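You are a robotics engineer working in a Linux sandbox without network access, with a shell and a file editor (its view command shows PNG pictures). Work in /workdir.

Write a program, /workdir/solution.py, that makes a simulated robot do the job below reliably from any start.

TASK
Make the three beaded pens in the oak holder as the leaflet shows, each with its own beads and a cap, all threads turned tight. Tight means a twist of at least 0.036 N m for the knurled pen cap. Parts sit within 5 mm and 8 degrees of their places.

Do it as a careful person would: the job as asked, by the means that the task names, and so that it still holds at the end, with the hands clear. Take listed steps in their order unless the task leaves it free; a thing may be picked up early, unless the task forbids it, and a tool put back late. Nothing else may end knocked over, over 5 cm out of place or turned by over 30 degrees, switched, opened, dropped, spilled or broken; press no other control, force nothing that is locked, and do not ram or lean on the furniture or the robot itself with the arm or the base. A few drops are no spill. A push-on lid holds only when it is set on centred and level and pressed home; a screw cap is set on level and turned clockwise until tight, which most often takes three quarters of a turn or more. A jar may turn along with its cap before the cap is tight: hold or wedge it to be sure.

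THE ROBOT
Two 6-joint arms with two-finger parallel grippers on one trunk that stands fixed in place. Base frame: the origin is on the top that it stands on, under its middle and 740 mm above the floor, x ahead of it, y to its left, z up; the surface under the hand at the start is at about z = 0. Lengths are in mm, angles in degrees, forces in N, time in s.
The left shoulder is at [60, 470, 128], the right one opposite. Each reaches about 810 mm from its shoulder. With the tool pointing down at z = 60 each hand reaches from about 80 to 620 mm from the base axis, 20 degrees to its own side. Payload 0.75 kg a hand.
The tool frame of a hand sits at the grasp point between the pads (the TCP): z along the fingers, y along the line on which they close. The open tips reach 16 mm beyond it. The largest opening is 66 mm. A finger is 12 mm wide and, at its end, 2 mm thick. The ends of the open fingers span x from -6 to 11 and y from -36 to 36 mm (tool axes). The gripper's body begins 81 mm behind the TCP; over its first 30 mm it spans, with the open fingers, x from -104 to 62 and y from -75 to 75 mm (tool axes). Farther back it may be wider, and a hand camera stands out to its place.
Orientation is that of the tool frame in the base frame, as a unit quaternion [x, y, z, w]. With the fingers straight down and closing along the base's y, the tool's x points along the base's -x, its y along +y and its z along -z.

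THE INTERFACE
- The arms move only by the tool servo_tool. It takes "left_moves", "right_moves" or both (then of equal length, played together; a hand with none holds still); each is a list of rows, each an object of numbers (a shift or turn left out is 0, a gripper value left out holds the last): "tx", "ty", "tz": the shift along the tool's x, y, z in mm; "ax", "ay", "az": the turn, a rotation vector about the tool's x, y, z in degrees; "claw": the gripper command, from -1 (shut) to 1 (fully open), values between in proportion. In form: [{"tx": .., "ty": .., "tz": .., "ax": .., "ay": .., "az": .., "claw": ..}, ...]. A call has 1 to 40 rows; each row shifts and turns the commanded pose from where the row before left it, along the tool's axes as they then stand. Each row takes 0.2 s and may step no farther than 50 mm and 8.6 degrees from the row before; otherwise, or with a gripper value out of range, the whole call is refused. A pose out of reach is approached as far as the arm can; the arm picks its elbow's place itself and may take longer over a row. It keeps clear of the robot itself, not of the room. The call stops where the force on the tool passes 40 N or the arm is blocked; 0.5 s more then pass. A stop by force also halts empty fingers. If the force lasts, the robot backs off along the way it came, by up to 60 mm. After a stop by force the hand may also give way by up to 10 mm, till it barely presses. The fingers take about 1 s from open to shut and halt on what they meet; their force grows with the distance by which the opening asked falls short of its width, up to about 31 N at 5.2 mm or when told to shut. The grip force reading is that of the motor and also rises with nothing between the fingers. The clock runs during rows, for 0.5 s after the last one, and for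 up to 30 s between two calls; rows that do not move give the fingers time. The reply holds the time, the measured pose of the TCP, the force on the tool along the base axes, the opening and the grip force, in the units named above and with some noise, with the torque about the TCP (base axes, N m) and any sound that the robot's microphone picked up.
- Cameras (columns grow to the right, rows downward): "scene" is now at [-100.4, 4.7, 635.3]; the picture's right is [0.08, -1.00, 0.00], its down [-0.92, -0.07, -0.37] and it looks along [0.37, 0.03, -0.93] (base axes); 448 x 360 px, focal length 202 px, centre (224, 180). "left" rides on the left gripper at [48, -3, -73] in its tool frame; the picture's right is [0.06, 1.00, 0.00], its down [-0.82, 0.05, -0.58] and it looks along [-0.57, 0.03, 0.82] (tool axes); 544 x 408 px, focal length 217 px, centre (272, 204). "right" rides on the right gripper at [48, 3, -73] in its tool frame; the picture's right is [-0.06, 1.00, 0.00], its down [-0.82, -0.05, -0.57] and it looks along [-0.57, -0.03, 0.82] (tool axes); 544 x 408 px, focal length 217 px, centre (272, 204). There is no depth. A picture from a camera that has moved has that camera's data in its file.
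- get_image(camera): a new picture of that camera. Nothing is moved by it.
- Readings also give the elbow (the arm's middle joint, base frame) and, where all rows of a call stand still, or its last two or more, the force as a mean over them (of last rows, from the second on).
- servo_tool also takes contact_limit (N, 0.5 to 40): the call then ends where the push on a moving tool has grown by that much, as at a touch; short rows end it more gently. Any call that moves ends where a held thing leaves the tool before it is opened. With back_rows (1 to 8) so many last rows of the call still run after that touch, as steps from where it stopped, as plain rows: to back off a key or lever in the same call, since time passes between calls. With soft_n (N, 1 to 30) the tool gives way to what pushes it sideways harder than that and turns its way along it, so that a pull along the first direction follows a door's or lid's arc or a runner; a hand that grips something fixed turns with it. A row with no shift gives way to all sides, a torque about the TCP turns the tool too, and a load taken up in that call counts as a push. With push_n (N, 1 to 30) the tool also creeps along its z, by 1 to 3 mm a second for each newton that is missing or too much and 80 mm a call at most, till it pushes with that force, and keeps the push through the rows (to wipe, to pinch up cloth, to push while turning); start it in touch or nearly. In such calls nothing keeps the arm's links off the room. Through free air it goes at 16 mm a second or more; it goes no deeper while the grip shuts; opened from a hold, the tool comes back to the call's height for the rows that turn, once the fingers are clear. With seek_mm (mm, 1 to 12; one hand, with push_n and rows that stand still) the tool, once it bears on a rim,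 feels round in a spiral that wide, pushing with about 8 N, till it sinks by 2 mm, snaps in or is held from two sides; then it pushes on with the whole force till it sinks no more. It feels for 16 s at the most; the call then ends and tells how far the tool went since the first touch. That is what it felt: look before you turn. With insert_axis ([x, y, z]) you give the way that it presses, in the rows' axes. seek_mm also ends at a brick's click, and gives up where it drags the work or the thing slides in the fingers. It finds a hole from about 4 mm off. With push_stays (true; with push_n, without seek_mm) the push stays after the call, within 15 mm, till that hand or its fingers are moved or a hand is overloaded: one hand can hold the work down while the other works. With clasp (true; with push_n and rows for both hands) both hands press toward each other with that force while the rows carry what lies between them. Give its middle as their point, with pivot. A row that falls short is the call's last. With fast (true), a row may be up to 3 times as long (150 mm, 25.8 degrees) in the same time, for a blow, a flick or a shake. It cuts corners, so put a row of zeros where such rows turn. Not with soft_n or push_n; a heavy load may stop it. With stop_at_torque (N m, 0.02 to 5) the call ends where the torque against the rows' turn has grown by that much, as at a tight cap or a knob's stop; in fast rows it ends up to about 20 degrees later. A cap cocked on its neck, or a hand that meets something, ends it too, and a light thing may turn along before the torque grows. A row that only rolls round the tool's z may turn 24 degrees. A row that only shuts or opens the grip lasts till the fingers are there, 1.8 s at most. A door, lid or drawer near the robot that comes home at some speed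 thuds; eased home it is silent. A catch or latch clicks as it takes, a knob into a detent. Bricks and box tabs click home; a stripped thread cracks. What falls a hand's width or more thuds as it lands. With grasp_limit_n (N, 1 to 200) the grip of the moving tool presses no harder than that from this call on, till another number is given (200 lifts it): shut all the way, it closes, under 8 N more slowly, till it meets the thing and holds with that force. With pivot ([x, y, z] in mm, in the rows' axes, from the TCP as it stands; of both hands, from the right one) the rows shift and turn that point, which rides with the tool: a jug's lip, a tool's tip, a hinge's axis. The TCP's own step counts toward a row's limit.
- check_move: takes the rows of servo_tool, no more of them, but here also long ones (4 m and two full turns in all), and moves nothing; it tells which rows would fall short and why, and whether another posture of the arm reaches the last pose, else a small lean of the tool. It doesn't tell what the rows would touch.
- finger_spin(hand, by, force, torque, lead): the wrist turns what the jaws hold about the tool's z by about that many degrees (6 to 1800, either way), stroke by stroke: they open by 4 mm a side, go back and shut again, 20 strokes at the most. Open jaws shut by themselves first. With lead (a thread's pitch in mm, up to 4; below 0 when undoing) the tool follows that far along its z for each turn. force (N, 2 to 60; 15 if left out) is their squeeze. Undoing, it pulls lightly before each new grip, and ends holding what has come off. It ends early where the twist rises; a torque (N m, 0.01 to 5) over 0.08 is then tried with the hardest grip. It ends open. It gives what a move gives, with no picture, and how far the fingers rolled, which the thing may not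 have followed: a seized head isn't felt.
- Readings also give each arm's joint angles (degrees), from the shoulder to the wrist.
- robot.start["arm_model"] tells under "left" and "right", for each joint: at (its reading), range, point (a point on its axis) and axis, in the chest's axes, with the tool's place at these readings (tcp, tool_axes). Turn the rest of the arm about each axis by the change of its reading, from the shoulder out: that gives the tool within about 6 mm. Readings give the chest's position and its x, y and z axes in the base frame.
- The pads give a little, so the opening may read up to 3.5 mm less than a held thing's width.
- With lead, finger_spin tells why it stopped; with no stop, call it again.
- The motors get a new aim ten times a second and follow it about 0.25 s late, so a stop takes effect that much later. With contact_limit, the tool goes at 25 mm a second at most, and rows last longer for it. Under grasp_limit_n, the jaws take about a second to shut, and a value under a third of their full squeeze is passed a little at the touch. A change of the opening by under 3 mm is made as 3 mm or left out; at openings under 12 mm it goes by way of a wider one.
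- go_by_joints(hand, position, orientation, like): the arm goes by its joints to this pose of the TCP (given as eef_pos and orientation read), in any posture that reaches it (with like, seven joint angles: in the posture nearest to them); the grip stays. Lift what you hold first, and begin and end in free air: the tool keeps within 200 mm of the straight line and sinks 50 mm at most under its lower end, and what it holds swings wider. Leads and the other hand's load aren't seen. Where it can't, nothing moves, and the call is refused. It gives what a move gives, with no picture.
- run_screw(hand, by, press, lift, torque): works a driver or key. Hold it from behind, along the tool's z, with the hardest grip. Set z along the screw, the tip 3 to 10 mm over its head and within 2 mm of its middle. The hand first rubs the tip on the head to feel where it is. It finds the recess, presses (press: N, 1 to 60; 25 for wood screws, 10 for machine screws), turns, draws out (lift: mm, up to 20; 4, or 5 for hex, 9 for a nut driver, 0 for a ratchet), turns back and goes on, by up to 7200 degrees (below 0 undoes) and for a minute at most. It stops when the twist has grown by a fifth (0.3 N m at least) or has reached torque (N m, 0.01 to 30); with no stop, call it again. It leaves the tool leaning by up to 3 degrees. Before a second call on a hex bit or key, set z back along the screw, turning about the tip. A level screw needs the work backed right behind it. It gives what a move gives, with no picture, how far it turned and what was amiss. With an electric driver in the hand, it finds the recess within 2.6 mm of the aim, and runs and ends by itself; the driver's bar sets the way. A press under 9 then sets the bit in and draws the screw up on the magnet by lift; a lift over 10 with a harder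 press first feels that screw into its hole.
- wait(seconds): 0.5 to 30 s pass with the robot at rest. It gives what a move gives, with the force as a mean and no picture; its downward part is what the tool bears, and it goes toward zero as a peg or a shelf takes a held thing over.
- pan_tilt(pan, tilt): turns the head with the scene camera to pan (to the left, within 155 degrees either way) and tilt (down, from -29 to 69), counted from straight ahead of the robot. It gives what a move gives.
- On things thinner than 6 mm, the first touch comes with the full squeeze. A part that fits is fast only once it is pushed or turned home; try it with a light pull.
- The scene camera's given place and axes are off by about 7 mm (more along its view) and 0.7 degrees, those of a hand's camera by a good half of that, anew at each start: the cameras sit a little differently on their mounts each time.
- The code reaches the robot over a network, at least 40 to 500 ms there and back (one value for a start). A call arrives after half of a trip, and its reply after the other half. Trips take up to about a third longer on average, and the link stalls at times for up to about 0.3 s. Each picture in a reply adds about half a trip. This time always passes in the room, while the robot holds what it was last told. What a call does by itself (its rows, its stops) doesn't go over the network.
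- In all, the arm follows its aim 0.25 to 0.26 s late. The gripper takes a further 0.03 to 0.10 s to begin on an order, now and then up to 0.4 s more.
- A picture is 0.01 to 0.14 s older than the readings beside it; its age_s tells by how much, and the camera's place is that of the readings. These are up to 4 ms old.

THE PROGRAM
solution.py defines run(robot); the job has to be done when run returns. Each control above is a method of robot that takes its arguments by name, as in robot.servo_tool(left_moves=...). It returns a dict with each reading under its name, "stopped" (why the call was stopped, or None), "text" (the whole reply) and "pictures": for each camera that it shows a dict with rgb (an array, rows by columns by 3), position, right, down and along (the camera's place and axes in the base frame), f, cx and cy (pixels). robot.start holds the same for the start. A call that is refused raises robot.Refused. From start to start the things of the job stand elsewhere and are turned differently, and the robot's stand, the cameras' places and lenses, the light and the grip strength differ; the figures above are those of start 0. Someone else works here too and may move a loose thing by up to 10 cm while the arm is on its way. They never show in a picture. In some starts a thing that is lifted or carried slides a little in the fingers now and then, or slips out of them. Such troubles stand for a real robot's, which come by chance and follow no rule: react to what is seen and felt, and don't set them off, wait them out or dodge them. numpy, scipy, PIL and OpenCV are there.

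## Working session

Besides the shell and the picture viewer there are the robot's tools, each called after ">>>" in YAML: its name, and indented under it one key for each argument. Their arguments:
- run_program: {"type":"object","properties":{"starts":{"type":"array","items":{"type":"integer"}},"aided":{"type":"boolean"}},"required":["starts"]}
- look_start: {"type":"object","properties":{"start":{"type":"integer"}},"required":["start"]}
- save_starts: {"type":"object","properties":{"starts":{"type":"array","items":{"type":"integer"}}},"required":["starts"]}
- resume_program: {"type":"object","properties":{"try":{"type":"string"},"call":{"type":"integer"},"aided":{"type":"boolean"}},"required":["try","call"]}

Start 0 reads:
time_s: 0.0
left_eef_pos: [332.0, 120.0, 227.5]
left_orientation: [0.003, 1.0, 0.009, -0.007]
left_ft_force: [0.1, 0.2, -0.3]
left_torque: [0.03, 0.03, -0.03]
left_opening: 66.0
left_grip_force: 0.0
left_joint angles: [52.1, 18.0, 0.0, 65.8, 0.0, 97.4, 51.8]
left_elbow: [152.1, 352.0, 395.1]
right_eef_pos: [314.0, -160.8, 228.2]
right_orientation: [-0.003, 1.0, -0.007, -0.006]
right_ft_force: [0.7, -0.3, -0.5]
right_torque: [-0.06, 0.01, 0.0]
right_opening: 66.0
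right_grip_force: 0.0
right_joint angles: [50.6, 8.7, 0.0, 78.9, 0.1, 93.5, 50.2]
right_elbow: [126.0, -389.0, 416.0]
chest position: [-0.1, 0.1, 128.0]
chest axes: [[1.0, 0.0, 0.0], [0.0, 1.0, 0.0], [0.0, 0.0, 1.0]]
head pan, tilt: [4.6, 68.1]
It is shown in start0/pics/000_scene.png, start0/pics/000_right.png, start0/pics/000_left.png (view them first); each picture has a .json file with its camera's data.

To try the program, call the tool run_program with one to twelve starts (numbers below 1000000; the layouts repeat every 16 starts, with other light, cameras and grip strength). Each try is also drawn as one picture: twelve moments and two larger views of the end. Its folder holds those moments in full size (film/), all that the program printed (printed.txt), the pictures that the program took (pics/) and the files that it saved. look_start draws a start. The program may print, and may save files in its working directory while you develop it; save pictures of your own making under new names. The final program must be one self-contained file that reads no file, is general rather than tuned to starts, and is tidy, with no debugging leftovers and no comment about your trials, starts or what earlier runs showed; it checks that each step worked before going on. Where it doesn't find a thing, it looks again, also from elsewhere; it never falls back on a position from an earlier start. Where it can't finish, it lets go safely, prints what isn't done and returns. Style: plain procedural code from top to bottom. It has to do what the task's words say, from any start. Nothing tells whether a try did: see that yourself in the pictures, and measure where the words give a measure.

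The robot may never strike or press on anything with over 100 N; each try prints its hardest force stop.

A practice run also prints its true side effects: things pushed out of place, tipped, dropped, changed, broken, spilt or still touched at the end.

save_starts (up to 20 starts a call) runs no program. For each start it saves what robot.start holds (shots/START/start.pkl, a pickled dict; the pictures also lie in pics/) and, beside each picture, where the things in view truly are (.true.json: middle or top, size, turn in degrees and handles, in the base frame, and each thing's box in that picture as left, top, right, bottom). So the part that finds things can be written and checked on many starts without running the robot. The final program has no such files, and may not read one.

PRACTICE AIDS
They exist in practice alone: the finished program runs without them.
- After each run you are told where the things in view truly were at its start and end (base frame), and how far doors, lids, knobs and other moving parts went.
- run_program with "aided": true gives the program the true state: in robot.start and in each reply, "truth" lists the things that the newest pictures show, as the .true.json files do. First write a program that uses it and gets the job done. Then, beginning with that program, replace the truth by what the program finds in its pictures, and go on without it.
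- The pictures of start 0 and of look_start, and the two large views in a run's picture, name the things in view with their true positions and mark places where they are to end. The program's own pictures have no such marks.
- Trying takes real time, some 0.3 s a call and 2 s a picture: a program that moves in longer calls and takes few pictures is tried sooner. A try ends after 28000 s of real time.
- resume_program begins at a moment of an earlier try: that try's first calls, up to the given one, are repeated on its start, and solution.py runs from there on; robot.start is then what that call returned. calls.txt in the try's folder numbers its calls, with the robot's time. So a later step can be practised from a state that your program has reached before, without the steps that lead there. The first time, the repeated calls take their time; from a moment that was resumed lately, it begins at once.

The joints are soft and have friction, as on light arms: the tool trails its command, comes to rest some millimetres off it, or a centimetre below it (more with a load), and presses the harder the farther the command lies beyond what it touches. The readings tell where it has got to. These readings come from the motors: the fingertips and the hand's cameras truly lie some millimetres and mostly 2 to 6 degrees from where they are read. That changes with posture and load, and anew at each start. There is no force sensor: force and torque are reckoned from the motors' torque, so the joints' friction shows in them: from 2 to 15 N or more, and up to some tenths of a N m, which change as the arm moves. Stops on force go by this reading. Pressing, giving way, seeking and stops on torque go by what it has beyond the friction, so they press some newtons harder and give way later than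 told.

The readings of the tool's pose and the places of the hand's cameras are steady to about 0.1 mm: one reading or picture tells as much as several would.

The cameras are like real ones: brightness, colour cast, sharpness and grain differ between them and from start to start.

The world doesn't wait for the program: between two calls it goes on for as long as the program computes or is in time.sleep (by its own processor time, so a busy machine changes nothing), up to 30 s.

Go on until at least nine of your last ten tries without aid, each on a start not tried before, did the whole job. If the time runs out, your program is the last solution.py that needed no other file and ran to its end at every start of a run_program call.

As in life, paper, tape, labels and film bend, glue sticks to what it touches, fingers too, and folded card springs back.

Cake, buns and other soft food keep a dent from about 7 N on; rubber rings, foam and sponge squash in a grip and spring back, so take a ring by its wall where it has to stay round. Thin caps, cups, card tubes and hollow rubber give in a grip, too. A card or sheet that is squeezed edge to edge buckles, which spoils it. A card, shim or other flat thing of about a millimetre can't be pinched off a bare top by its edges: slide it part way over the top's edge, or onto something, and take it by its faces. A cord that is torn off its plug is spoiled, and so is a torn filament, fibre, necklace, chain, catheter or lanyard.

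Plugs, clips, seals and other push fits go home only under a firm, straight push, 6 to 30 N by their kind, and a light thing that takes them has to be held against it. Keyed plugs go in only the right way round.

```bash
cd /workdir; ls -laR . | head -50; cat start0/pics/*.json; nproc; free -g; python3 -V; pip list 2>/dev/null
```

```text
.:
total 16
drwxr-xr-x  4 agent agent 4096 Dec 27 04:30 .
drwxr-xr-x 22 root  root  4096 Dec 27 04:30 ..
drwxr-xr-x  2 agent agent 4096 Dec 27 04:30 pics
drwxr-xr-x  3 agent agent 4096 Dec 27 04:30 start0

./pics:
total 8
drwxr-xr-x 2 agent agent 4096 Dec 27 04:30 .
drwxr-xr-x 4 agent agent 4096 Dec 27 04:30 ..

./start0:
total 12
drwxr-xr-x 3 agent agent 4096 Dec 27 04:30 .
drwxr-xr-x 4 agent agent 4096 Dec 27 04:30 ..
drwxr-xr-x 2 agent agent 4096 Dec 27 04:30 pics

./start0/pics:
total 904
drwxr-xr-x 2 agent agent   4096 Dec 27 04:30 .
drwxr-xr-x 3 agent agent   4096 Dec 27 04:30 ..
-rw-r--r-- 1 agent agent    195 Jan  1  1970 000_left.json
-rw-r--r-- 1 agent agent 321625 Jan  1  1970 000_left.png
-rw-r--r-- 1 agent agent    197 Jan  1  1970 000_right.json
-rw-r--r-- 1 agent agent 329582 Jan  1  1970 000_right.png
-rw-r--r-- 1 agent agent    194 Jan  1  1970 000_scene.json
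-rw-r--r-- 1 agent agent 249272 Jan  1  1970 000_scene.png
{"position": [285.4, 115.0, 299.6], "right": [-0.0529, 0.9984, 0.0187], "down": [0.8246, 0.0331, 0.5648], "along": [0.5632, 0.0453, -0.8251], "f": 217.1, "cx": 272.0, "cy": 204.0, "age_s": 0.028}{"position": [267.9, -158.0, 302.3], "right": [0.0561, 0.9983, -0.014], "down": [0.8244, -0.0385, 0.5646], "along": [0.5631, -0.0432, -0.8253], "f": 217.1, "cx": 272.0, "cy": 204.0, "age_s": 0.035}{"position": [-100.4, 4.7, 635.3], "right": [0.0794, -0.9968, 0.0], "down": [-0.9248, -0.0736, -0.3733], "along": [0.3721, 0.0296, -0.9277], "f": 202.1, "cx": 224.0, "cy": 180.0, "age_s": 0.035}2
               total        used        free      shared  buff/cache   available
Mem:               3           0           3           0           0           3
Swap:              0           0           0
Python 3.13.15
```

View /workdir/start0/pics/000_scene.png

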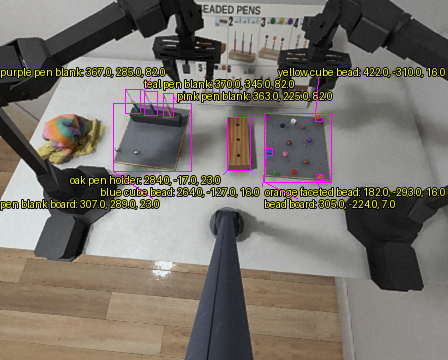

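View /workdir/start0/pics/000_right.png

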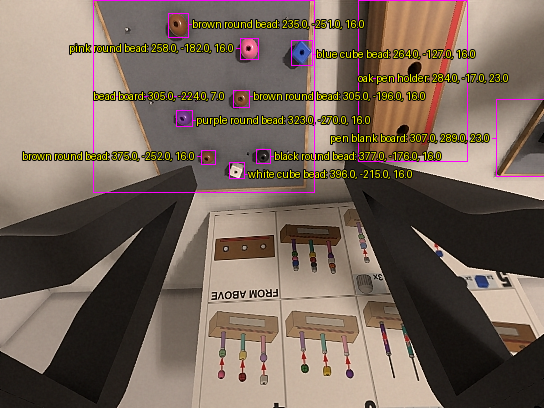

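View /workdir/start0/pics/000_left.png

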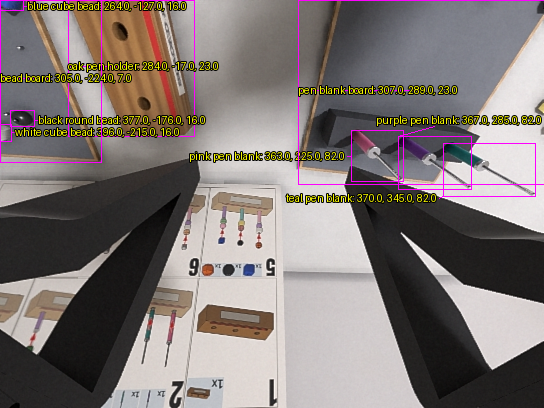

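>>> save_starts:
  starts: [0,1,2,3,4,5,6,7,8,9,10,11,12,13,14,15]

```text
shots/0: start.pkl, pics/000_scene.true.json, pics/000_right.true.json, pics/000_left.true.json
shots/1: start.pkl, pics/000_scene.true.json, pics/000_right.true.json, pics/000_left.true.json
shots/2: start.pkl, pics/000_scene.true.json, pics/000_right.true.json, pics/000_left.true.json
shots/3: start.pkl, pics/000_scene.true.json, pics/000_right.true.json, pics/000_left.true.json
shots/4: start.pkl, pics/000_scene.true.json, pics/000_right.true.json, pics/000_left.true.json
shots/5: start.pkl, pics/000_scene.true.json, pics/000_right.true.json, pics/000_left.true.json
shots/6: start.pkl, pics/000_scene.true.json, pics/000_right.true.json, pics/000_left.true.json
shots/7: start.pkl, pics/000_scene.true.json, pics/000_right.true.json, pics/000_left.true.json
shots/8: start.pkl, pics/000_scene.true.json, pics/000_right.true.json, pics/000_left.true.json
shots/9: start.pkl, pics/000_scene.true.json, pics/000_right.true.json, pics/000_left.true.json
shots/10: start.pkl, pics/000_scene.true.json, pics/000_right.true.json, pics/000_left.true.json
shots/11: start.pkl, pics/000_scene.true.json, pics/000_right.true.json, pics/000_left.true.json
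shots/12: start.pkl, pics/000_scene.true.json, pics/000_right.true.json, pics/000_left.true.json
shots/13: start.pkl, pics/000_scene.true.json, pics/000_right.true.json, pics/000_left.true.json
shots/14: start.pkl, pics/000_scene.true.json, pics/000_right.true.json, pics/000_left.true.json
shots/15: start.pkl, pics/000_scene.true.json, pics/000_right.true.json, pics/000_left.true.json
```

>>> look_start:
  start: 1

```text
time_s: 0.0
left_eef_pos: [329.8, 125.8, 226.9]
left_orientation: [0.003, 1.0, 0.009, -0.007]
left_ft_force: [0.4, 0.1, 0.3]
left_torque: [0.03, 0.04, 0.01]
left_opening: 66.0
left_grip_force: 0.1
left_joint angles: [51.9, 16.7, 0.0, 67.8, 0.0, 96.8, 51.6]
left_elbow: [147.9, 357.0, 397.9]
right_eef_pos: [272.7, -92.9, 281.5]
right_orientation: [-0.004, 1.0, -0.009, -0.005]
right_ft_force: [-0.1, -0.6, -0.3]
right_torque: [0.01, -0.05, -0.04]
right_opening: 66.0
right_grip_force: 0.1
right_joint angles: [60.6, 18.1, 0.0, 55.1, 0.0, 108.0, 60.1]
right_elbow: [134.1, -340.3, 395.1]
chest position: [-0.0, 0.1, 128.1]
chest axes: [[1.0, 0.0004, 0.0], [-0.0004, 1.0, 0.0], [0.0, 0.0, 1.0]]
head pan, tilt: [-1.9, 59.6]
pictures: runs/002_start1/pics/000_scene.png, runs/002_start1/pics/000_right.png, runs/002_start1/pics/000_left.png
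```

```bash
cd /workdir; ls -R shots/0 runs; cat shots/0/pics/*.true.json; python3 -c "
import pickle
d=pickle.load(open('shots/0/start.pkl','rb'))
for k,v in d.items():
    if k=='pictures':
        for c,p in v.items(): print(c,{a:(b if a!='rgb' else b.shape) for a,b in p.items()})
    else: print(k,repr(v))
"; python3 -c "
import numpy, scipy, cv2, PIL; print(numpy.__version__, scipy.__version__, cv2.__version__, PIL.__version__)
import importlib
for m in ['matplotlib','torch','sklearn','skimage','numba','mujoco']:
    try: importlib.import_module(m); print(m,'ok')
    except Exception as e: print(m,'no')
"; which gcc g++ cc
```

```text
runs:
002_start1

runs/002_start1:
pics

runs/002_start1/pics:
000_left.json
000_left.png
000_right.json
000_right.png
000_scene.json
000_scene.png

shots/0:
pics
start.pkl

shots/0/pics:
000_left.json
000_left.png
000_left.true.json
000_right.json
000_right.png
000_right.true.json
000_scene.json
000_scene.png
000_scene.true.json
{"time_s": 0.0, "things": [{"name": "oak pen holder", "centre": [284.0, -17.0, 23.0], "size": [190.0, 70.0, 45.0], "yaw": -175.0, "tilt": 0, "foot_top_z": [0.0, 45.0], "box": [68, 0, 194, 136]}, {"name": "pink pen blank", "centre": [363.0, 225.0, 82.0], "size": [12.0, 12.0, 138.0], "yaw": -94.0, "tilt": 0, "foot_top_z": [13.0, 151.0], "box": [351, 130, 403, 181]}, {"name": "purple round bead", "centre": [323.0, -270.0, 16.0], "size": [18.0, 18.0, 16.0], "yaw": 143.0, "tilt": 0, "foot_top_z": [8.0, 24.0]}, {"name": "white cube bead", "centre": [396.0, -215.0, 16.0], "size": [16.0, 16.0, 16.0], "yaw": -116.0, "tilt": 0, "foot_top_z": [8.0, 24.0], "box": [0, 124, 11, 141]}, {"name": "orange faceted bead", "centre": [182.0, -293.0, 16.0], "size": [20.0, 17.0, 16.0], "yaw": 152.0, "tilt": 0, "foot_top_z": [8.0, 24.0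]}, {"name": "teal pen blank", "centre": [370.0, 345.0, 82.0], "size": [12.0, 12.0, 138.0], "yaw": -94.0, "tilt": 0, "foot_top_z": [13.0, 151.0], "box": [443, 143, 535, 196]}, {"name": "yellow cube bead", "centre": [422.0, -310.0, 16.0], "size": [16.0, 16.0, 16.0], "yaw": -155.0, "tilt": 0, "foot_top_z": [8.0, 24.0]}, {"name": "black round bead", "centre": [377.0, -176.0, 16.0], "size": [18.0, 18.0, 16.0], "yaw": -142.0, "tilt": 0, "foot_top_z": [8.0, 24.0], "box": [10, 110, 34, 126]}, {"name": "purple pen blank", "centre": [367.0, 285.0, 82.0], "size": [12.0, 12.0, 138.0], "yaw": -94.0, "tilt": 0, "foot_top_z": [13.0, 151.0], "box": [398, 136, 471, 189]}, {"name": "pink round bead", "centre": [258.0, -182.0, 16.0], "size": [18.0, 18.0, 16.0], "yaw": 67.0, "tilt": 0, "foot_top_z": [8.0, 24.0]}, {"name": "blue cube bead", "centre": [264.0, -127.0, 16.0], "size": [16.0, 16.0, 16.0], "yaw": 49.0, "tilt": 0, "foot_top_z": [8.0, 24.0], "box": [0, 0, 23, 10]}, {"name": "brown round bead", "centre": [305.0, -196.0, 16.0], "size": [18.0, 18.0, 16.0], "yaw": -90.0, "tilt": 0, "foot_top_z": [8.0, 24.0]}, {"name": "bead board", "centre": [305.0, -224.0, 7.0], "size": [220.0, 260.0, 14.0], "yaw": -90.0, "tilt": 0, "foot_top_z": [0.0, 14.0], "box": [0, 0, 101, 162]}, {"name": "brown round bead", "centre": [375.0, -252.0, 16.0], "size": [18.0, 18.0, 16.0], "yaw": -90.0, "tilt": 0, "foot_top_z": [8.0, 24.0]}, {"name": "brown round bead", "centre": [235.0, -251.0, 16.0], "size": [18.0, 18.0, 16.0], "yaw": -90.0, "tilt": 0, "foot_top_z": [8.0, 24.0]}, {"name": "pen blank board", "centre": [307.0, 289.0, 23.0], "size": [220.0, 260.0, 46.0], "yaw": -94.0, "tilt": 0, "foot_top_z": [0.0, 46.0], "box": [298, 0, 544, 184]}]}{"time_s": 0.0, "things": [{"name": "oak pen holder", "centre": [284.0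, -17.0, 23.0], "size": [190.0, 70.0, 45.0], "yaw": -175.0, "tilt": 0, "foot_top_z": [0.0, 45.0], "box": [358, 0, 467, 161]}, {"name": "pink pen blank", "centre": [363.0, 225.0, 82.0], "size": [12.0, 12.0, 138.0], "yaw": -94.0, "tilt": 0, "foot_top_z": [13.0, 151.0]}, {"name": "purple round bead", "centre": [323.0, -270.0, 16.0], "size": [18.0, 18.0, 16.0], "yaw": 143.0, "tilt": 0, "foot_top_z": [8.0, 24.0], "box": [176, 110, 192, 126]}, {"name": "white cube bead", "centre": [396.0, -215.0, 16.0], "size": [16.0, 16.0, 16.0], "yaw": -116.0, "tilt": 0, "foot_top_z": [8.0, 24.0], "box": [229, 162, 244, 178]}, {"name": "orange faceted bead", "centre": [182.0, -293.0, 16.0], "size": [20.0, 17.0, 16.0], "yaw": 152.0, "tilt": 0, "foot_top_z": [8.0, 24.0]}, {"name": "teal pen blank", "centre": [370.0, 345.0, 82.0], "size": [12.0, 12.0, 138.0], "yaw": -94.0, "tilt": 0, "foot_top_z": [13.0, 151.0]}, {"name": "yellow cube bead", "centre": [422.0, -310.0, 16.0], "size": [16.0, 16.0, 16.0], "yaw": -155.0, "tilt": 0, "foot_top_z": [8.0, 24.0]}, {"name": "black round bead", "centre": [377.0, -176.0, 16.0], "size": [18.0, 18.0, 16.0], "yaw": -142.0, "tilt": 0, "foot_top_z": [8.0, 24.0], "box": [256, 149, 270, 163]}, {"name": "purple pen blank", "centre": [367.0, 285.0, 82.0], "size": [12.0, 12.0, 138.0], "yaw": -94.0, "tilt": 0, "foot_top_z": [13.0, 151.0]}, {"name": "pink round bead", "centre": [258.0, -182.0, 16.0], "size": [18.0, 18.0, 16.0], "yaw": 67.0, "tilt": 0, "foot_top_z": [8.0, 24.0], "box": [240, 38, 258, 59]}, {"name": "blue cube bead", "centre": [264.0, -127.0, 16.0], "size": [16.0, 16.0, 16.0], "yaw": 49.0, "tilt": 0, "foot_top_z": [8.0, 24.0], "box": [291, 40, 312, 65]}, {"name": "brown round bead", "centre": [305.0, -196.0, 16.0], "size": [18.0, 18.0, 16.0], "yaw": -90.0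, "tilt": 0, "foot_top_z": [8.0, 24.0], "box": [233, 90, 249, 107]}, {"name": "bead board", "centre": [305.0, -224.0, 7.0], "size": [220.0, 260.0, 14.0], "yaw": -90.0, "tilt": 0, "foot_top_z": [0.0, 14.0], "box": [93, 0, 314, 192]}, {"name": "brown round bead", "centre": [375.0, -252.0, 16.0], "size": [18.0, 18.0, 16.0], "yaw": -90.0, "tilt": 0, "foot_top_z": [8.0, 24.0], "box": [201, 150, 215, 164]}, {"name": "brown round bead", "centre": [235.0, -251.0, 16.0], "size": [18.0, 18.0, 16.0], "yaw": -90.0, "tilt": 0, "foot_top_z": [8.0, 24.0], "box": [168, 13, 188, 37]}, {"name": "pen blank board", "centre": [307.0, 289.0, 23.0], "size": [220.0, 260.0, 46.0], "yaw": -94.0, "tilt": 0, "foot_top_z": [0.0, 46.0], "box": [496, 99, 544, 176]}]}{"time_s": 0.0, "things": [{"name": "oak pen holder", "centre": [284.0, -17.0, 23.0], "size": [190.0, 70.0, 45.0], "yaw": -175.0, "tilt": 0, "foot_top_z": [0.0, 45.0], "box": [227, 117, 250, 170]}, {"name": "pink pen blank", "centre": [363.0, 225.0, 82.0], "size": [12.0, 12.0, 138.0], "yaw": -94.0, "tilt": 0, "foot_top_z": [13.0, 151.0], "box": [163, 93, 173, 117]}, {"name": "purple round bead", "centre": [323.0, -270.0, 16.0], "size": [18.0, 18.0, 16.0], "yaw": 143.0, "tilt": 0, "foot_top_z": [8.0, 24.0]}, {"name": "white cube bead", "centre": [396.0, -215.0, 16.0], "size": [16.0, 16.0, 16.0], "yaw": -116.0, "tilt": 0, "foot_top_z": [8.0, 24.0]}, {"name": "orange faceted bead", "centre": [182.0, -293.0, 16.0], "size": [20.0, 17.0, 16.0], "yaw": 152.0, "tilt": 0, "foot_top_z": [8.0, 24.0], "box": [316, 174, 323, 180]}, {"name": "teal pen blank", "centre": [370.0, 345.0, 82.0], "size": [12.0, 12.0, 138.0], "yaw": -94.0, "tilt": 0, "foot_top_z": [13.0, 151.0], "box": [125, 89, 140, 113]}, {"name": "yellow cube bead", "centre": [422.0, -310.0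, 16.0], "size": [16.0, 16.0, 16.0], "yaw": -155.0, "tilt": 0, "foot_top_z": [8.0, 24.0], "box": [315, 115, 322, 121]}, {"name": "black round bead", "centre": [377.0, -176.0, 16.0], "size": [18.0, 18.0, 16.0], "yaw": -142.0, "tilt": 0, "foot_top_z": [8.0, 24.0]}, {"name": "purple pen blank", "centre": [367.0, 285.0, 82.0], "size": [12.0, 12.0, 138.0], "yaw": -94.0, "tilt": 0, "foot_top_z": [13.0, 151.0], "box": [144, 91, 157, 115]}, {"name": "pink round bead", "centre": [258.0, -182.0, 16.0], "size": [18.0, 18.0, 16.0], "yaw": 67.0, "tilt": 0, "foot_top_z": [8.0, 24.0]}, {"name": "blue cube bead", "centre": [264.0, -127.0, 16.0], "size": [16.0, 16.0, 16.0], "yaw": 49.0, "tilt": 0, "foot_top_z": [8.0, 24.0], "box": [266, 148, 272, 155]}, {"name": "brown round bead", "centre": [305.0, -196.0, 16.0], "size": [18.0, 18.0, 16.0], "yaw": -90.0, "tilt": 0, "foot_top_z": [8.0, 24.0]}, {"name": "bead board", "centre": [305.0, -224.0, 7.0], "size": [220.0, 260.0, 14.0], "yaw": -90.0, "tilt": 0, "foot_top_z": [0.0, 14.0], "box": [264, 113, 331, 182]}, {"name": "brown round bead", "centre": [375.0, -252.0, 16.0], "size": [18.0, 18.0, 16.0], "yaw": -90.0, "tilt": 0, "foot_top_z": [8.0, 24.0]}, {"name": "brown round bead", "centre": [235.0, -251.0, 16.0], "size": [18.0, 18.0, 16.0], "yaw": -90.0, "tilt": 0, "foot_top_z": [8.0, 24.0]}, {"name": "pen blank board", "centre": [307.0, 289.0, 23.0], "size": [220.0, 260.0, 46.0], "yaw": -94.0, "tilt": 0, "foot_top_z": [0.0, 46.0], "box": [113, 103, 191, 171]}]}stopped None
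text 'time_s: 0.0\nleft_eef_pos: [332.0, 120.0, 227.5]\nleft_orientation: [0.003, 1.0, 0.009, -0.007]\nleft_ft_force: [0.1, 0.2, -0.3]\nleft_torque: [0.03, 0.03, -0.03]\nleft_opening: 66.0\nleft_grip_force: 0.0\nleft_joint angles: [52.1, 18.0, 0.0, 65.8, 0.0, 97.4, 51.8]\nleft_elbow: [152.1, 352.0, 395.1]\nright_eef_pos: [314.0, -160.8, 228.2]\nright_orientation: [-0.003, 1.0, -0.007, -0.006]\nright_ft_force: [0.7, -0.3, -0.5]\nright_torque: [-0.06, 0.01, 0.0]\nright_opening: 66.0\nright_grip_force: 0.0\nright_joint angles: [50.6, 8.7, 0.0, 78.9, 0.1, 93.5, 50.2]\nright_elbow: [126.0, -389.0, 416.0]\nchest position: [-0.1, 0.1, 128.0]\nchest axes: [[1.0, 0.0, 0.0], [0.0, 1.0, 0.0], [0.0, 0.0, 1.0]]\nhead pan, tilt: [4.6, 68.1]'
time_s 0.0
left_eef_pos [332.0, 120.0, 227.5]
left_orientation [0.003, 1.0, 0.009, -0.007]
left_ft_force [0.1, 0.2, -0.3]
left_torque [0.03, 0.03, -0.03]
left_opening 66.0
left_grip_force 0.0
left_joint angles [52.1, 18.0, 0.0, 65.8, 0.0, 97.4, 51.8]
left_elbow [152.1, 352.0, 395.1]
right_eef_pos [314.0, -160.8, 228.2]
right_orientation [-0.003, 1.0, -0.007, -0.006]
right_ft_force [0.7, -0.3, -0.5]
right_torque [-0.06, 0.01, 0.0]
right_opening 66.0
right_grip_force 0.0
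right_joint angles [50.6, 8.7, 0.0, 78.9, 0.1, 93.5, 50.2]
right_elbow [126.0, -389.0, 416.0]
chest position [-0.1, 0.1, 128.0]
chest axes [[1.0, 0.0, 0.0], [0.0, 1.0, 0.0], [0.0, 0.0, 1.0]]
head pan, tilt [4.6, 68.1]
scene {'position': array([-100.4,    4.7,  635.3]), 'right': array([ 0.0794, -0.9968,  0.    ]), 'down': array([-0.9248, -0.0736, -0.3733]), 'along': array([ 0.3721,  0.0296, -0.9277]), 'f': 202.1, 'cx': 224.0, 'cy': 180.0, 'age_s': 0.035, 'rgb': (360, 448, 3)}
right {'position': array([ 267.9, -158. ,  302.3]), 'right': array([ 0.0561,  0.9983, -0.014 ]), 'down': array([ 0.8244, -0.0385,  0.5646]), 'along': array([ 0.5631, -0.0432, -0.8253]), 'f': 217.1, 'cx': 272.0, 'cy': 204.0, 'age_s': 0.035, 'rgb': (408, 544, 3)}
left {'position': array([285.4, 115. , 299.6]), 'right': array([-0.0529,  0.9984,  0.0187]), 'down': array([0.8246, 0.0331, 0.5648]), 'along': array([ 0.5632,  0.0453, -0.8251]), 'f': 217.1, 'cx': 272.0, 'cy': 204.0, 'age_s': 0.028, 'rgb': (408, 544, 3)}
arm_model {'left': {'at': [52.15, 18.01, 0.0, 65.81, 0.04, 97.43, 51.82], 'range': [[-175.0, 175.0], [-104.0, 70.0], [0.0, 0.0], [2.0, 178.0], [-175.0, 175.0], [-105.0, 126.0], [-175.0, 175.0]], 'point': [[60.0, 470.0, -48.0], [60.0, 470.0, 0.0], [60.0, 470.0, 0.0], [151.7, 352.0, 266.9], [273.7, 195.0, 288.4], [334.7, 116.5, 299.2], [333.2, 118.3, 194.5]], 'axis': [[0.0, 0.0, -1.0], [0.7896, 0.6136, 0.0], [0.0, 0.0, 0.0], [0.7896, 0.6136, 0.0], [-0.6101, 0.785, -0.1076], [0.7896, 0.6136, -0.0007], [0.0141, -0.0169, 0.9998]], 'slides': [False, False, False, False, False, False, False], 'tcp': [332.0, 119.9, 99.5], 'tool_axes': [[-0.9999, 0.0048, 0.0134], [0.005, 0.9998, 0.0168], [-0.0133, 0.0169, -0.9998]]}, 'right': {'at': [50.56, 8.71, 0.0, 78.91, 0.08, 93.51, 50.17], 'range': [[-175.0, 175.0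], [-104.0, 70.0], [0.0, 0.0], [2.0, 178.0], [-175.0, 175.0], [-105.0, 126.0], [-175.0, 175.0]], 'point': [[60.0, -470.0, -48.0], [60.0, -470.0, 0.0], [60.0, -470.0, 0.0], [126.3, -389.4, 287.5], [253.2, -235.1, 295.8], [316.7, -158.0, 300.0], [315.3, -159.5, 195.3]], 'axis': [[0.0, 0.0, 1.0], [-0.7723, 0.6353, 0.0], [0.0, 0.0, 0.0], [-0.7723, 0.6353, 0.0], [0.6347, 0.7716, 0.0415], [-0.7723, 0.6352, 0.0015], [-0.0137, -0.0144, -0.9998]], 'slides': [False, False, False, False, False, False, False], 'tcp': [314.0, -160.8, 100.3], 'tool_axes': [[-0.9999, -0.006, 0.013], [-0.0062, 0.9999, -0.0143], [-0.0129, -0.0144, -0.9998]]}}
2.3.5 1.16.1 4.12.0 12.3.0
matplotlib no
torch no
sklearn no
skimage no
numba no
mujoco okwhich: no gcc in (/usr/local/sbin:/usr/local/bin:/usr/sbin:/usr/bin:/sbin:/bin)
which: no g++ in (/usr/local/sbin:/usr/local/bin:/usr/sbin:/usr/bin:/sbin:/bin)
which: no cc in (/usr/local/sbin:/usr/local/bin:/usr/sbin:/usr/bin:/sbin:/bin)
```

```bash
cd /workdir; mkdir -p tmp; cat > mont.py <<'EOF'
import sys, cv2, numpy as np
def mont(files, out, cols, scale=1.0, rot=False, crop=None, label=True):
    ims=[]
    for f in files:
        im=cv2.imread(f) if isinstance(f,str) else f
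        if crop: im=im[crop[1]:crop[3],crop[0]:crop[2]]
        if rot: im=im[::-1,::-1].copy()
        if scale!=1: im=cv2.resize(im,None,fx=scale,fy=scale,interpolation=cv2.INTER_CUBIC)
        if label and isinstance(f,str): cv2.putText(im,'/'.join(f.split('/')[-3:]).replace('/pics','')[-34:],(2,12),0,0.45,(0,255,255),1)
        ims.append(im)
    h=max(i.shape[0] for i in ims); w=max(i.shape[1] for i in ims)
    rows=(len(ims)+cols-1)//cols
    M=np.zeros((rows*h,cols*w,3),np.uint8)
    for k,i in enumerate(ims):
        M[k//cols*h:k//cols*h+i.shape[0],k%cols*w:k%cols*w+i.shape[1]]=i
    cv2.imwrite(out,M)
if __name__=='__main__':
    import argparse
    a=argparse.ArgumentParser(); a.add_argument('files',nargs='+'); a.add_argument('-o',default='tmp/m.png'); a.add_argument('-c',type=int,default=3); a.add_argument('-s',type=float,default=1); a.add_argument('-r',action='store_true'); a.add_argument('-k',type=int,nargs=4)
    a=a.parse_args(); mont(a.files,a.o,a.c,a.s,a.r,a.k)
EOF
python3 mont.py $(for i in 0 1 2 3 4 5 6 7 8 9 10 11 12 13 14 15; do echo shots/$i/pics/000_scene.png; done) -c 4 -o tmp/a.png; python3 mont.py shots/0/pics/000_right.png -r -s 2.5 -c 1 -o tmp/b.png
python3 - <<'EOF'
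import json
for s in range(16):
    T={}
    for c in ['scene','left','right']:
        for t in json.load(open(f'shots/{s}/pics/000_{c}.true.json'))['things']:
            T[(t['name'],tuple(t['centre']))]=t
    print('---',s)
    print('; '.join(f"{n} {[int(x) for x in c]} {int(T[(n,c)]['yaw'])}" for n,c in sorted(T)))
EOF
```

```text
--- 0
bead board [305, -224, 7] -90; black round bead [377, -176, 16] -142; blue cube bead [264, -127, 16] 49; brown round bead [235, -251, 16] -90; brown round bead [305, -196, 16] -90; brown round bead [375, -252, 16] -90; oak pen holder [284, -17, 23] -175; orange faceted bead [182, -293, 16] 152; pen blank board [307, 289, 23] -94; pink pen blank [363, 225, 82] -94; pink round bead [258, -182, 16] 67; purple pen blank [367, 285, 82] -94; purple round bead [323, -270, 16] 143; teal pen blank [370, 345, 82] -94; white cube bead [396, -215, 16] -116; yellow cube bead [422, -310, 16] -155
--- 1
black round bead [367, -127, 16] -100; blue cube bead [415, -281, 16] 12; green faceted bead [174, -383, 8] -176; knurled pen cap [177, 298, 7] -83; knurled pen cap [197, 250, 16] -50; oak pen holder [346, 15, 23] 55; orange faceted bead [130, -335, 8] -58; pen blank board [319, 273, 23] -94; pink pen blank [375, 210, 82] -94; pink round bead [283, -281, 16] 62; purple pen blank [379, 270, 82] -94; purple round bead [263, -190, 16] 166; red faceted bead [198, -307, 16] -158; teal pen blank [383, 329, 82] -94; white cube bead [429, -154, 16] -153; yellow cube bead [414, -241, 16] -12
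--- 2
black round bead [449, -180, 16] -155; blue cube bead [392, -224, 16] -48; brown round bead [345, -252, 16] -90; green faceted bead [219, -235, 16] -164; knurled pen cap [254, 242, 16] 16; knurled pen cap [258, 178, 16] -34; oak pen holder [271, -31, 23] 178; orange faceted bead [253, -262, 16] 1; pen blank board [355, 251, 23] -88; pink pen blank [417, 193, 82] -88; pink round bead [321, -328, 16] -54; purple pen blank [415, 253, 82] -88; purple round bead [343, -153, 8] 42; teal pen blank [413, 313, 82] -88; white cube bead [454, -275, 16] -60; yellow cube bead [206, -182, 8] 177
--- 3
black round bead [376, -121, 16] -15; blue cube bead [392, -208, 16] 12; brown round bead [279, -184, 16] -84; brown round bead [354, -232, 16] -84; green faceted bead [164, -150, 16] 16; knurled pen cap [121, 339, 7] 96; oak pen holder [321, 45, 23] 169; orange faceted bead [184, -370, 8] 62; pink pen blank [360, 243, 82] -84; pink round bead [296, -349, 8] 165; purple pen blank [354, 302, 82] -84; purple round bead [242, -133, 16] -162; red faceted bead [130, -317, 8] -24; teal pen blank [348, 362, 82] -84; white cube bead [248, -314, 16] 16; yellow cube bead [411, -265, 16] 22
--- 4
bead board [345, -230, 7] -90; beaded pen leaflet [618, 4, 133] -89; black round bead [505, -141, 8] 76; brown round bead [275, -257, 16] -90; brown round bead [345, -202, 16] -90; knurled pen cap [255, 305, 16] 176; oak pen holder [380, 21, 23] 155; orange faceted bead [233, -278, 16] 1; pen blank board [360, 265, 23] -88; pink pen blank [422, 208, 82] -88; pink round bead [315, -314, 16] 46; purple pen blank [420, 268, 82] -88; purple round bead [407, -222, 16] -78; teal pen blank [418, 328, 82] -88; white cube bead [451, -255, 16] 59; yellow cube bead [456, -174, 16] -64
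--- 5
bead board [345, -280, 7] -90; black round bead [380, -295, 16] -123; blue cube bead [469, -306, 16] 167; brown round bead [345, -253, 16] -90; brown round bead [415, -308, 16] -90; green faceted bead [122, -348, 8] -100; knurled pen cap [244, 265, 16] -156; knurled pen cap [269, 157, 16] -144; oak pen holder [333, -11, 23] -41; pink pen blank [423, 175, 82] -91; pink round bead [261, -132, 8] -12; purple pen blank [424, 235, 82] -91; purple round bead [397, -200, 16] -137; teal pen blank [425, 295, 82] -91; white cube bead [303, -215, 16] -114; yellow cube bead [483, -247, 8] 152
--- 6
bead board [345, -280, 7] -90; beaded pen leaflet [603, -83, 133] -89; black round bead [464, -270, 16] 28; blue cube bead [385, -151, 8] -34; brown round bead [275, -307, 16] -90; brown round bead [345, -252, 16] -90; knurled pen cap [211, 348, 8] 74; knurled pen cap [246, 306, 16] 118; oak pen holder [370, -7, 23] 61; pen blank board [345, 230, 23] -90; pink pen blank [405, 170, 82] -90; purple pen blank [405, 230, 82] -90; purple round bead [431, -232, 16] -55; red faceted bead [194, -384, 9] -85; teal pen blank [405, 290, 82] -90; white cube bead [302, -212, 16] 147
--- 7
bead board [345, -280, 7] -90; black round bead [469, -266, 16] -173; blue cube bead [311, -236, 16] 174; brown round bead [345, -252, 16] -90; brown round bead [415, -307, 16] -90; knurled pen cap [241, 156, 16] -106; knurled pen cap [241, 281, 16] 69; knurled pen cap [282, 164, 16] -141; oak pen holder [314, -65, 23] -160; pink pen blank [426, 136, 82] -92; purple pen blank [428, 196, 82] -92; purple round bead [437, -156, 8] -58; red faceted bead [192, -367, 9] -92; teal pen blank [430, 256, 82] -92; white cube bead [387, -188, 16] -24; yellow cube bead [495, -361, 8] 74
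--- 8
black round bead [458, -147, 16] -2; blue cube bead [322, -312, 8] -90; brown round bead [275, -207, 16] -90; brown round bead [345, -152, 16] -90; green faceted bead [164, -266, 8] -116; knurled pen cap [263, 260, 16] 10; oak pen holder [283, 47, 23] -174; orange faceted bead [146, -187, 8] 165; pink pen blank [408, 272, 82] -93; pink round bead [416, -110, 16] -131; purple pen blank [412, 332, 82] -93; purple round bead [374, -353, 9] -143; red faceted bead [169, -176, 9] 89; teal pen blank [415, 392, 82] -93; white cube bead [390, -254, 16] -7; yellow cube bead [306, -176, 16] 166
--- 9
black round bead [469, -425, 16] 80; blue cube bead [499, -368, 8] -101; brown round bead [275, -357, 16] -90; brown round bead [345, -302, 16] -90; brown round bead [415, -357, 16] -90; green faceted bead [281, -473, 8] 164; oak pen holder [283, -85, 23] 26; pen blank board [345, 180, 23] -90; pink pen blank [405, 120, 82] -90; pink round bead [471, -233, 16] -32; purple pen blank [405, 180, 82] -90; purple round bead [343, -436, 16] -73; red faceted bead [246, -399, 16] -13; teal pen blank [405, 240, 82] -90; white cube bead [379, -392, 16] 64; yellow cube bead [312, -294, 16] 175
--- 10
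black round bead [270, -113, 16] 163; blue cube bead [401, -146, 16] 29; brown round bead [295, -152, 16] -90; brown round bead [365, -207, 16] -90; green faceted bead [187, -123, 16] 106; knurled pen cap [215, 435, 16] -147; oak pen holder [258, 94, 23] -139; orange faceted bead [169, -219, 16] 136; pink pen blank [374, 295, 82] -90; pink round bead [358, -300, 8] -138; purple pen blank [375, 355, 82] -90; purple round bead [295, -207, 16] -90; red faceted bead [79, -264, 8] -159; teal pen blank [375, 415, 82] -90; white cube bead [420, -192, 16] 130; yellow cube bead [267, -267, 16] 103
--- 11
bead board [345, -180, 7] -90; black round bead [305, -98, 16] 1; brown round bead [345, -152, 16] -90; green faceted bead [244, -260, 16] -155; knurled pen cap [284, 266, 16] -121; oak pen holder [300, 75, 23] -58; orange faceted bead [218, -95, 16] 89; pen blank board [345, 330, 23] -90; pink pen blank [405, 270, 82] -90; pink round bead [328, -316, 8] 127; purple pen blank [405, 330, 82] -90; purple round bead [470, -203, 16] 73; red faceted bead [220, -134, 16] 31; teal pen blank [405, 390, 82] -90; white cube bead [442, -138, 16] 52; yellow cube bead [432, -61, 8] -86
--- 12
black round bead [530, -171, 8] -55; blue cube bead [218, -89, 16] -56; brown round bead [345, -152, 16] -90; green faceted bead [167, -100, 8] 48; knurled pen cap [217, 356, 16] -130; knurled pen cap [221, 409, 16] -56; oak pen holder [327, 53, 23] -23; orange faceted bead [141, -302, 8] 165; pink pen blank [386, 276, 82] -88; pink round bead [325, -185, 16] -85; purple pen blank [384, 336, 82] -88; purple round bead [308, -86, 16] 43; red faceted bead [214, -325, 8] -93; teal pen blank [381, 396, 82] -88; white cube bead [494, -224, 8] 92; yellow cube bead [382, -217, 16] -170
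--- 13
bead board [345, -230, 7] -90; beaded pen leaflet [612, 29, 133] -87; black round bead [364, -262, 16] -118; brown round bead [275, -257, 16] -90; brown round bead [345, -202, 16] -90; brown round bead [415, -257, 16] -90; green faceted bead [235, -360, 8] -153; knurled pen cap [250, 290, 16] -71; oak pen holder [383, 60, 23] -36; pen blank board [345, 280, 23] -90; pink pen blank [405, 220, 82] -90; pink round bead [397, -375, 8] -81; purple pen blank [405, 280, 82] -90; purple round bead [448, -83, 9] 18; teal pen blank [405, 340, 82] -90; yellow cube bead [338, -107, 8] -7
--- 14
black round bead [376, -151, 16] 44; blue cube bead [307, -245, 16] 26; green faceted bead [169, -337, 8] 35; knurled pen cap [231, 204, 16] 35; knurled pen cap [247, 287, 16] -180; knurled pen cap [279, 384, 16] -169; oak pen holder [261, 51, 23] -45; orange faceted bead [275, -147, 16] -90; pink pen blank [416, 243, 82] -86; pink round bead [368, -286, 16] 60; purple pen blank [411, 302, 82] -86; purple round bead [470, -288, 16] -143; red faceted bead [151, -290, 8] -80; teal pen blank [407, 362, 82] -86; white cube bead [442, -193, 16] -126; yellow cube bead [218, -127, 16] -97
--- 15
bead board [345, -180, 7] -90; black round bead [506, -93, 8] 80; blue cube bead [307, -83, 16] -109; brown round bead [275, -207, 16] -90; brown round bead [345, -152, 16] -90; brown round bead [415, -207, 16] -90; green faceted bead [274, -323, 8] -35; knurled pen cap [230, 375, 16] -52; knurled pen cap [259, 423, 16] 116; oak pen holder [403, 31, 23] -10; pink pen blank [405, 270, 82] -90; pink round bead [258, -76, 16] 179; purple pen blank [405, 330, 82] -90; purple round bead [310, -225, 16] -57; teal pen blank [405, 390, 82] -90; white cube bead [470, -187, 16] -129
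```

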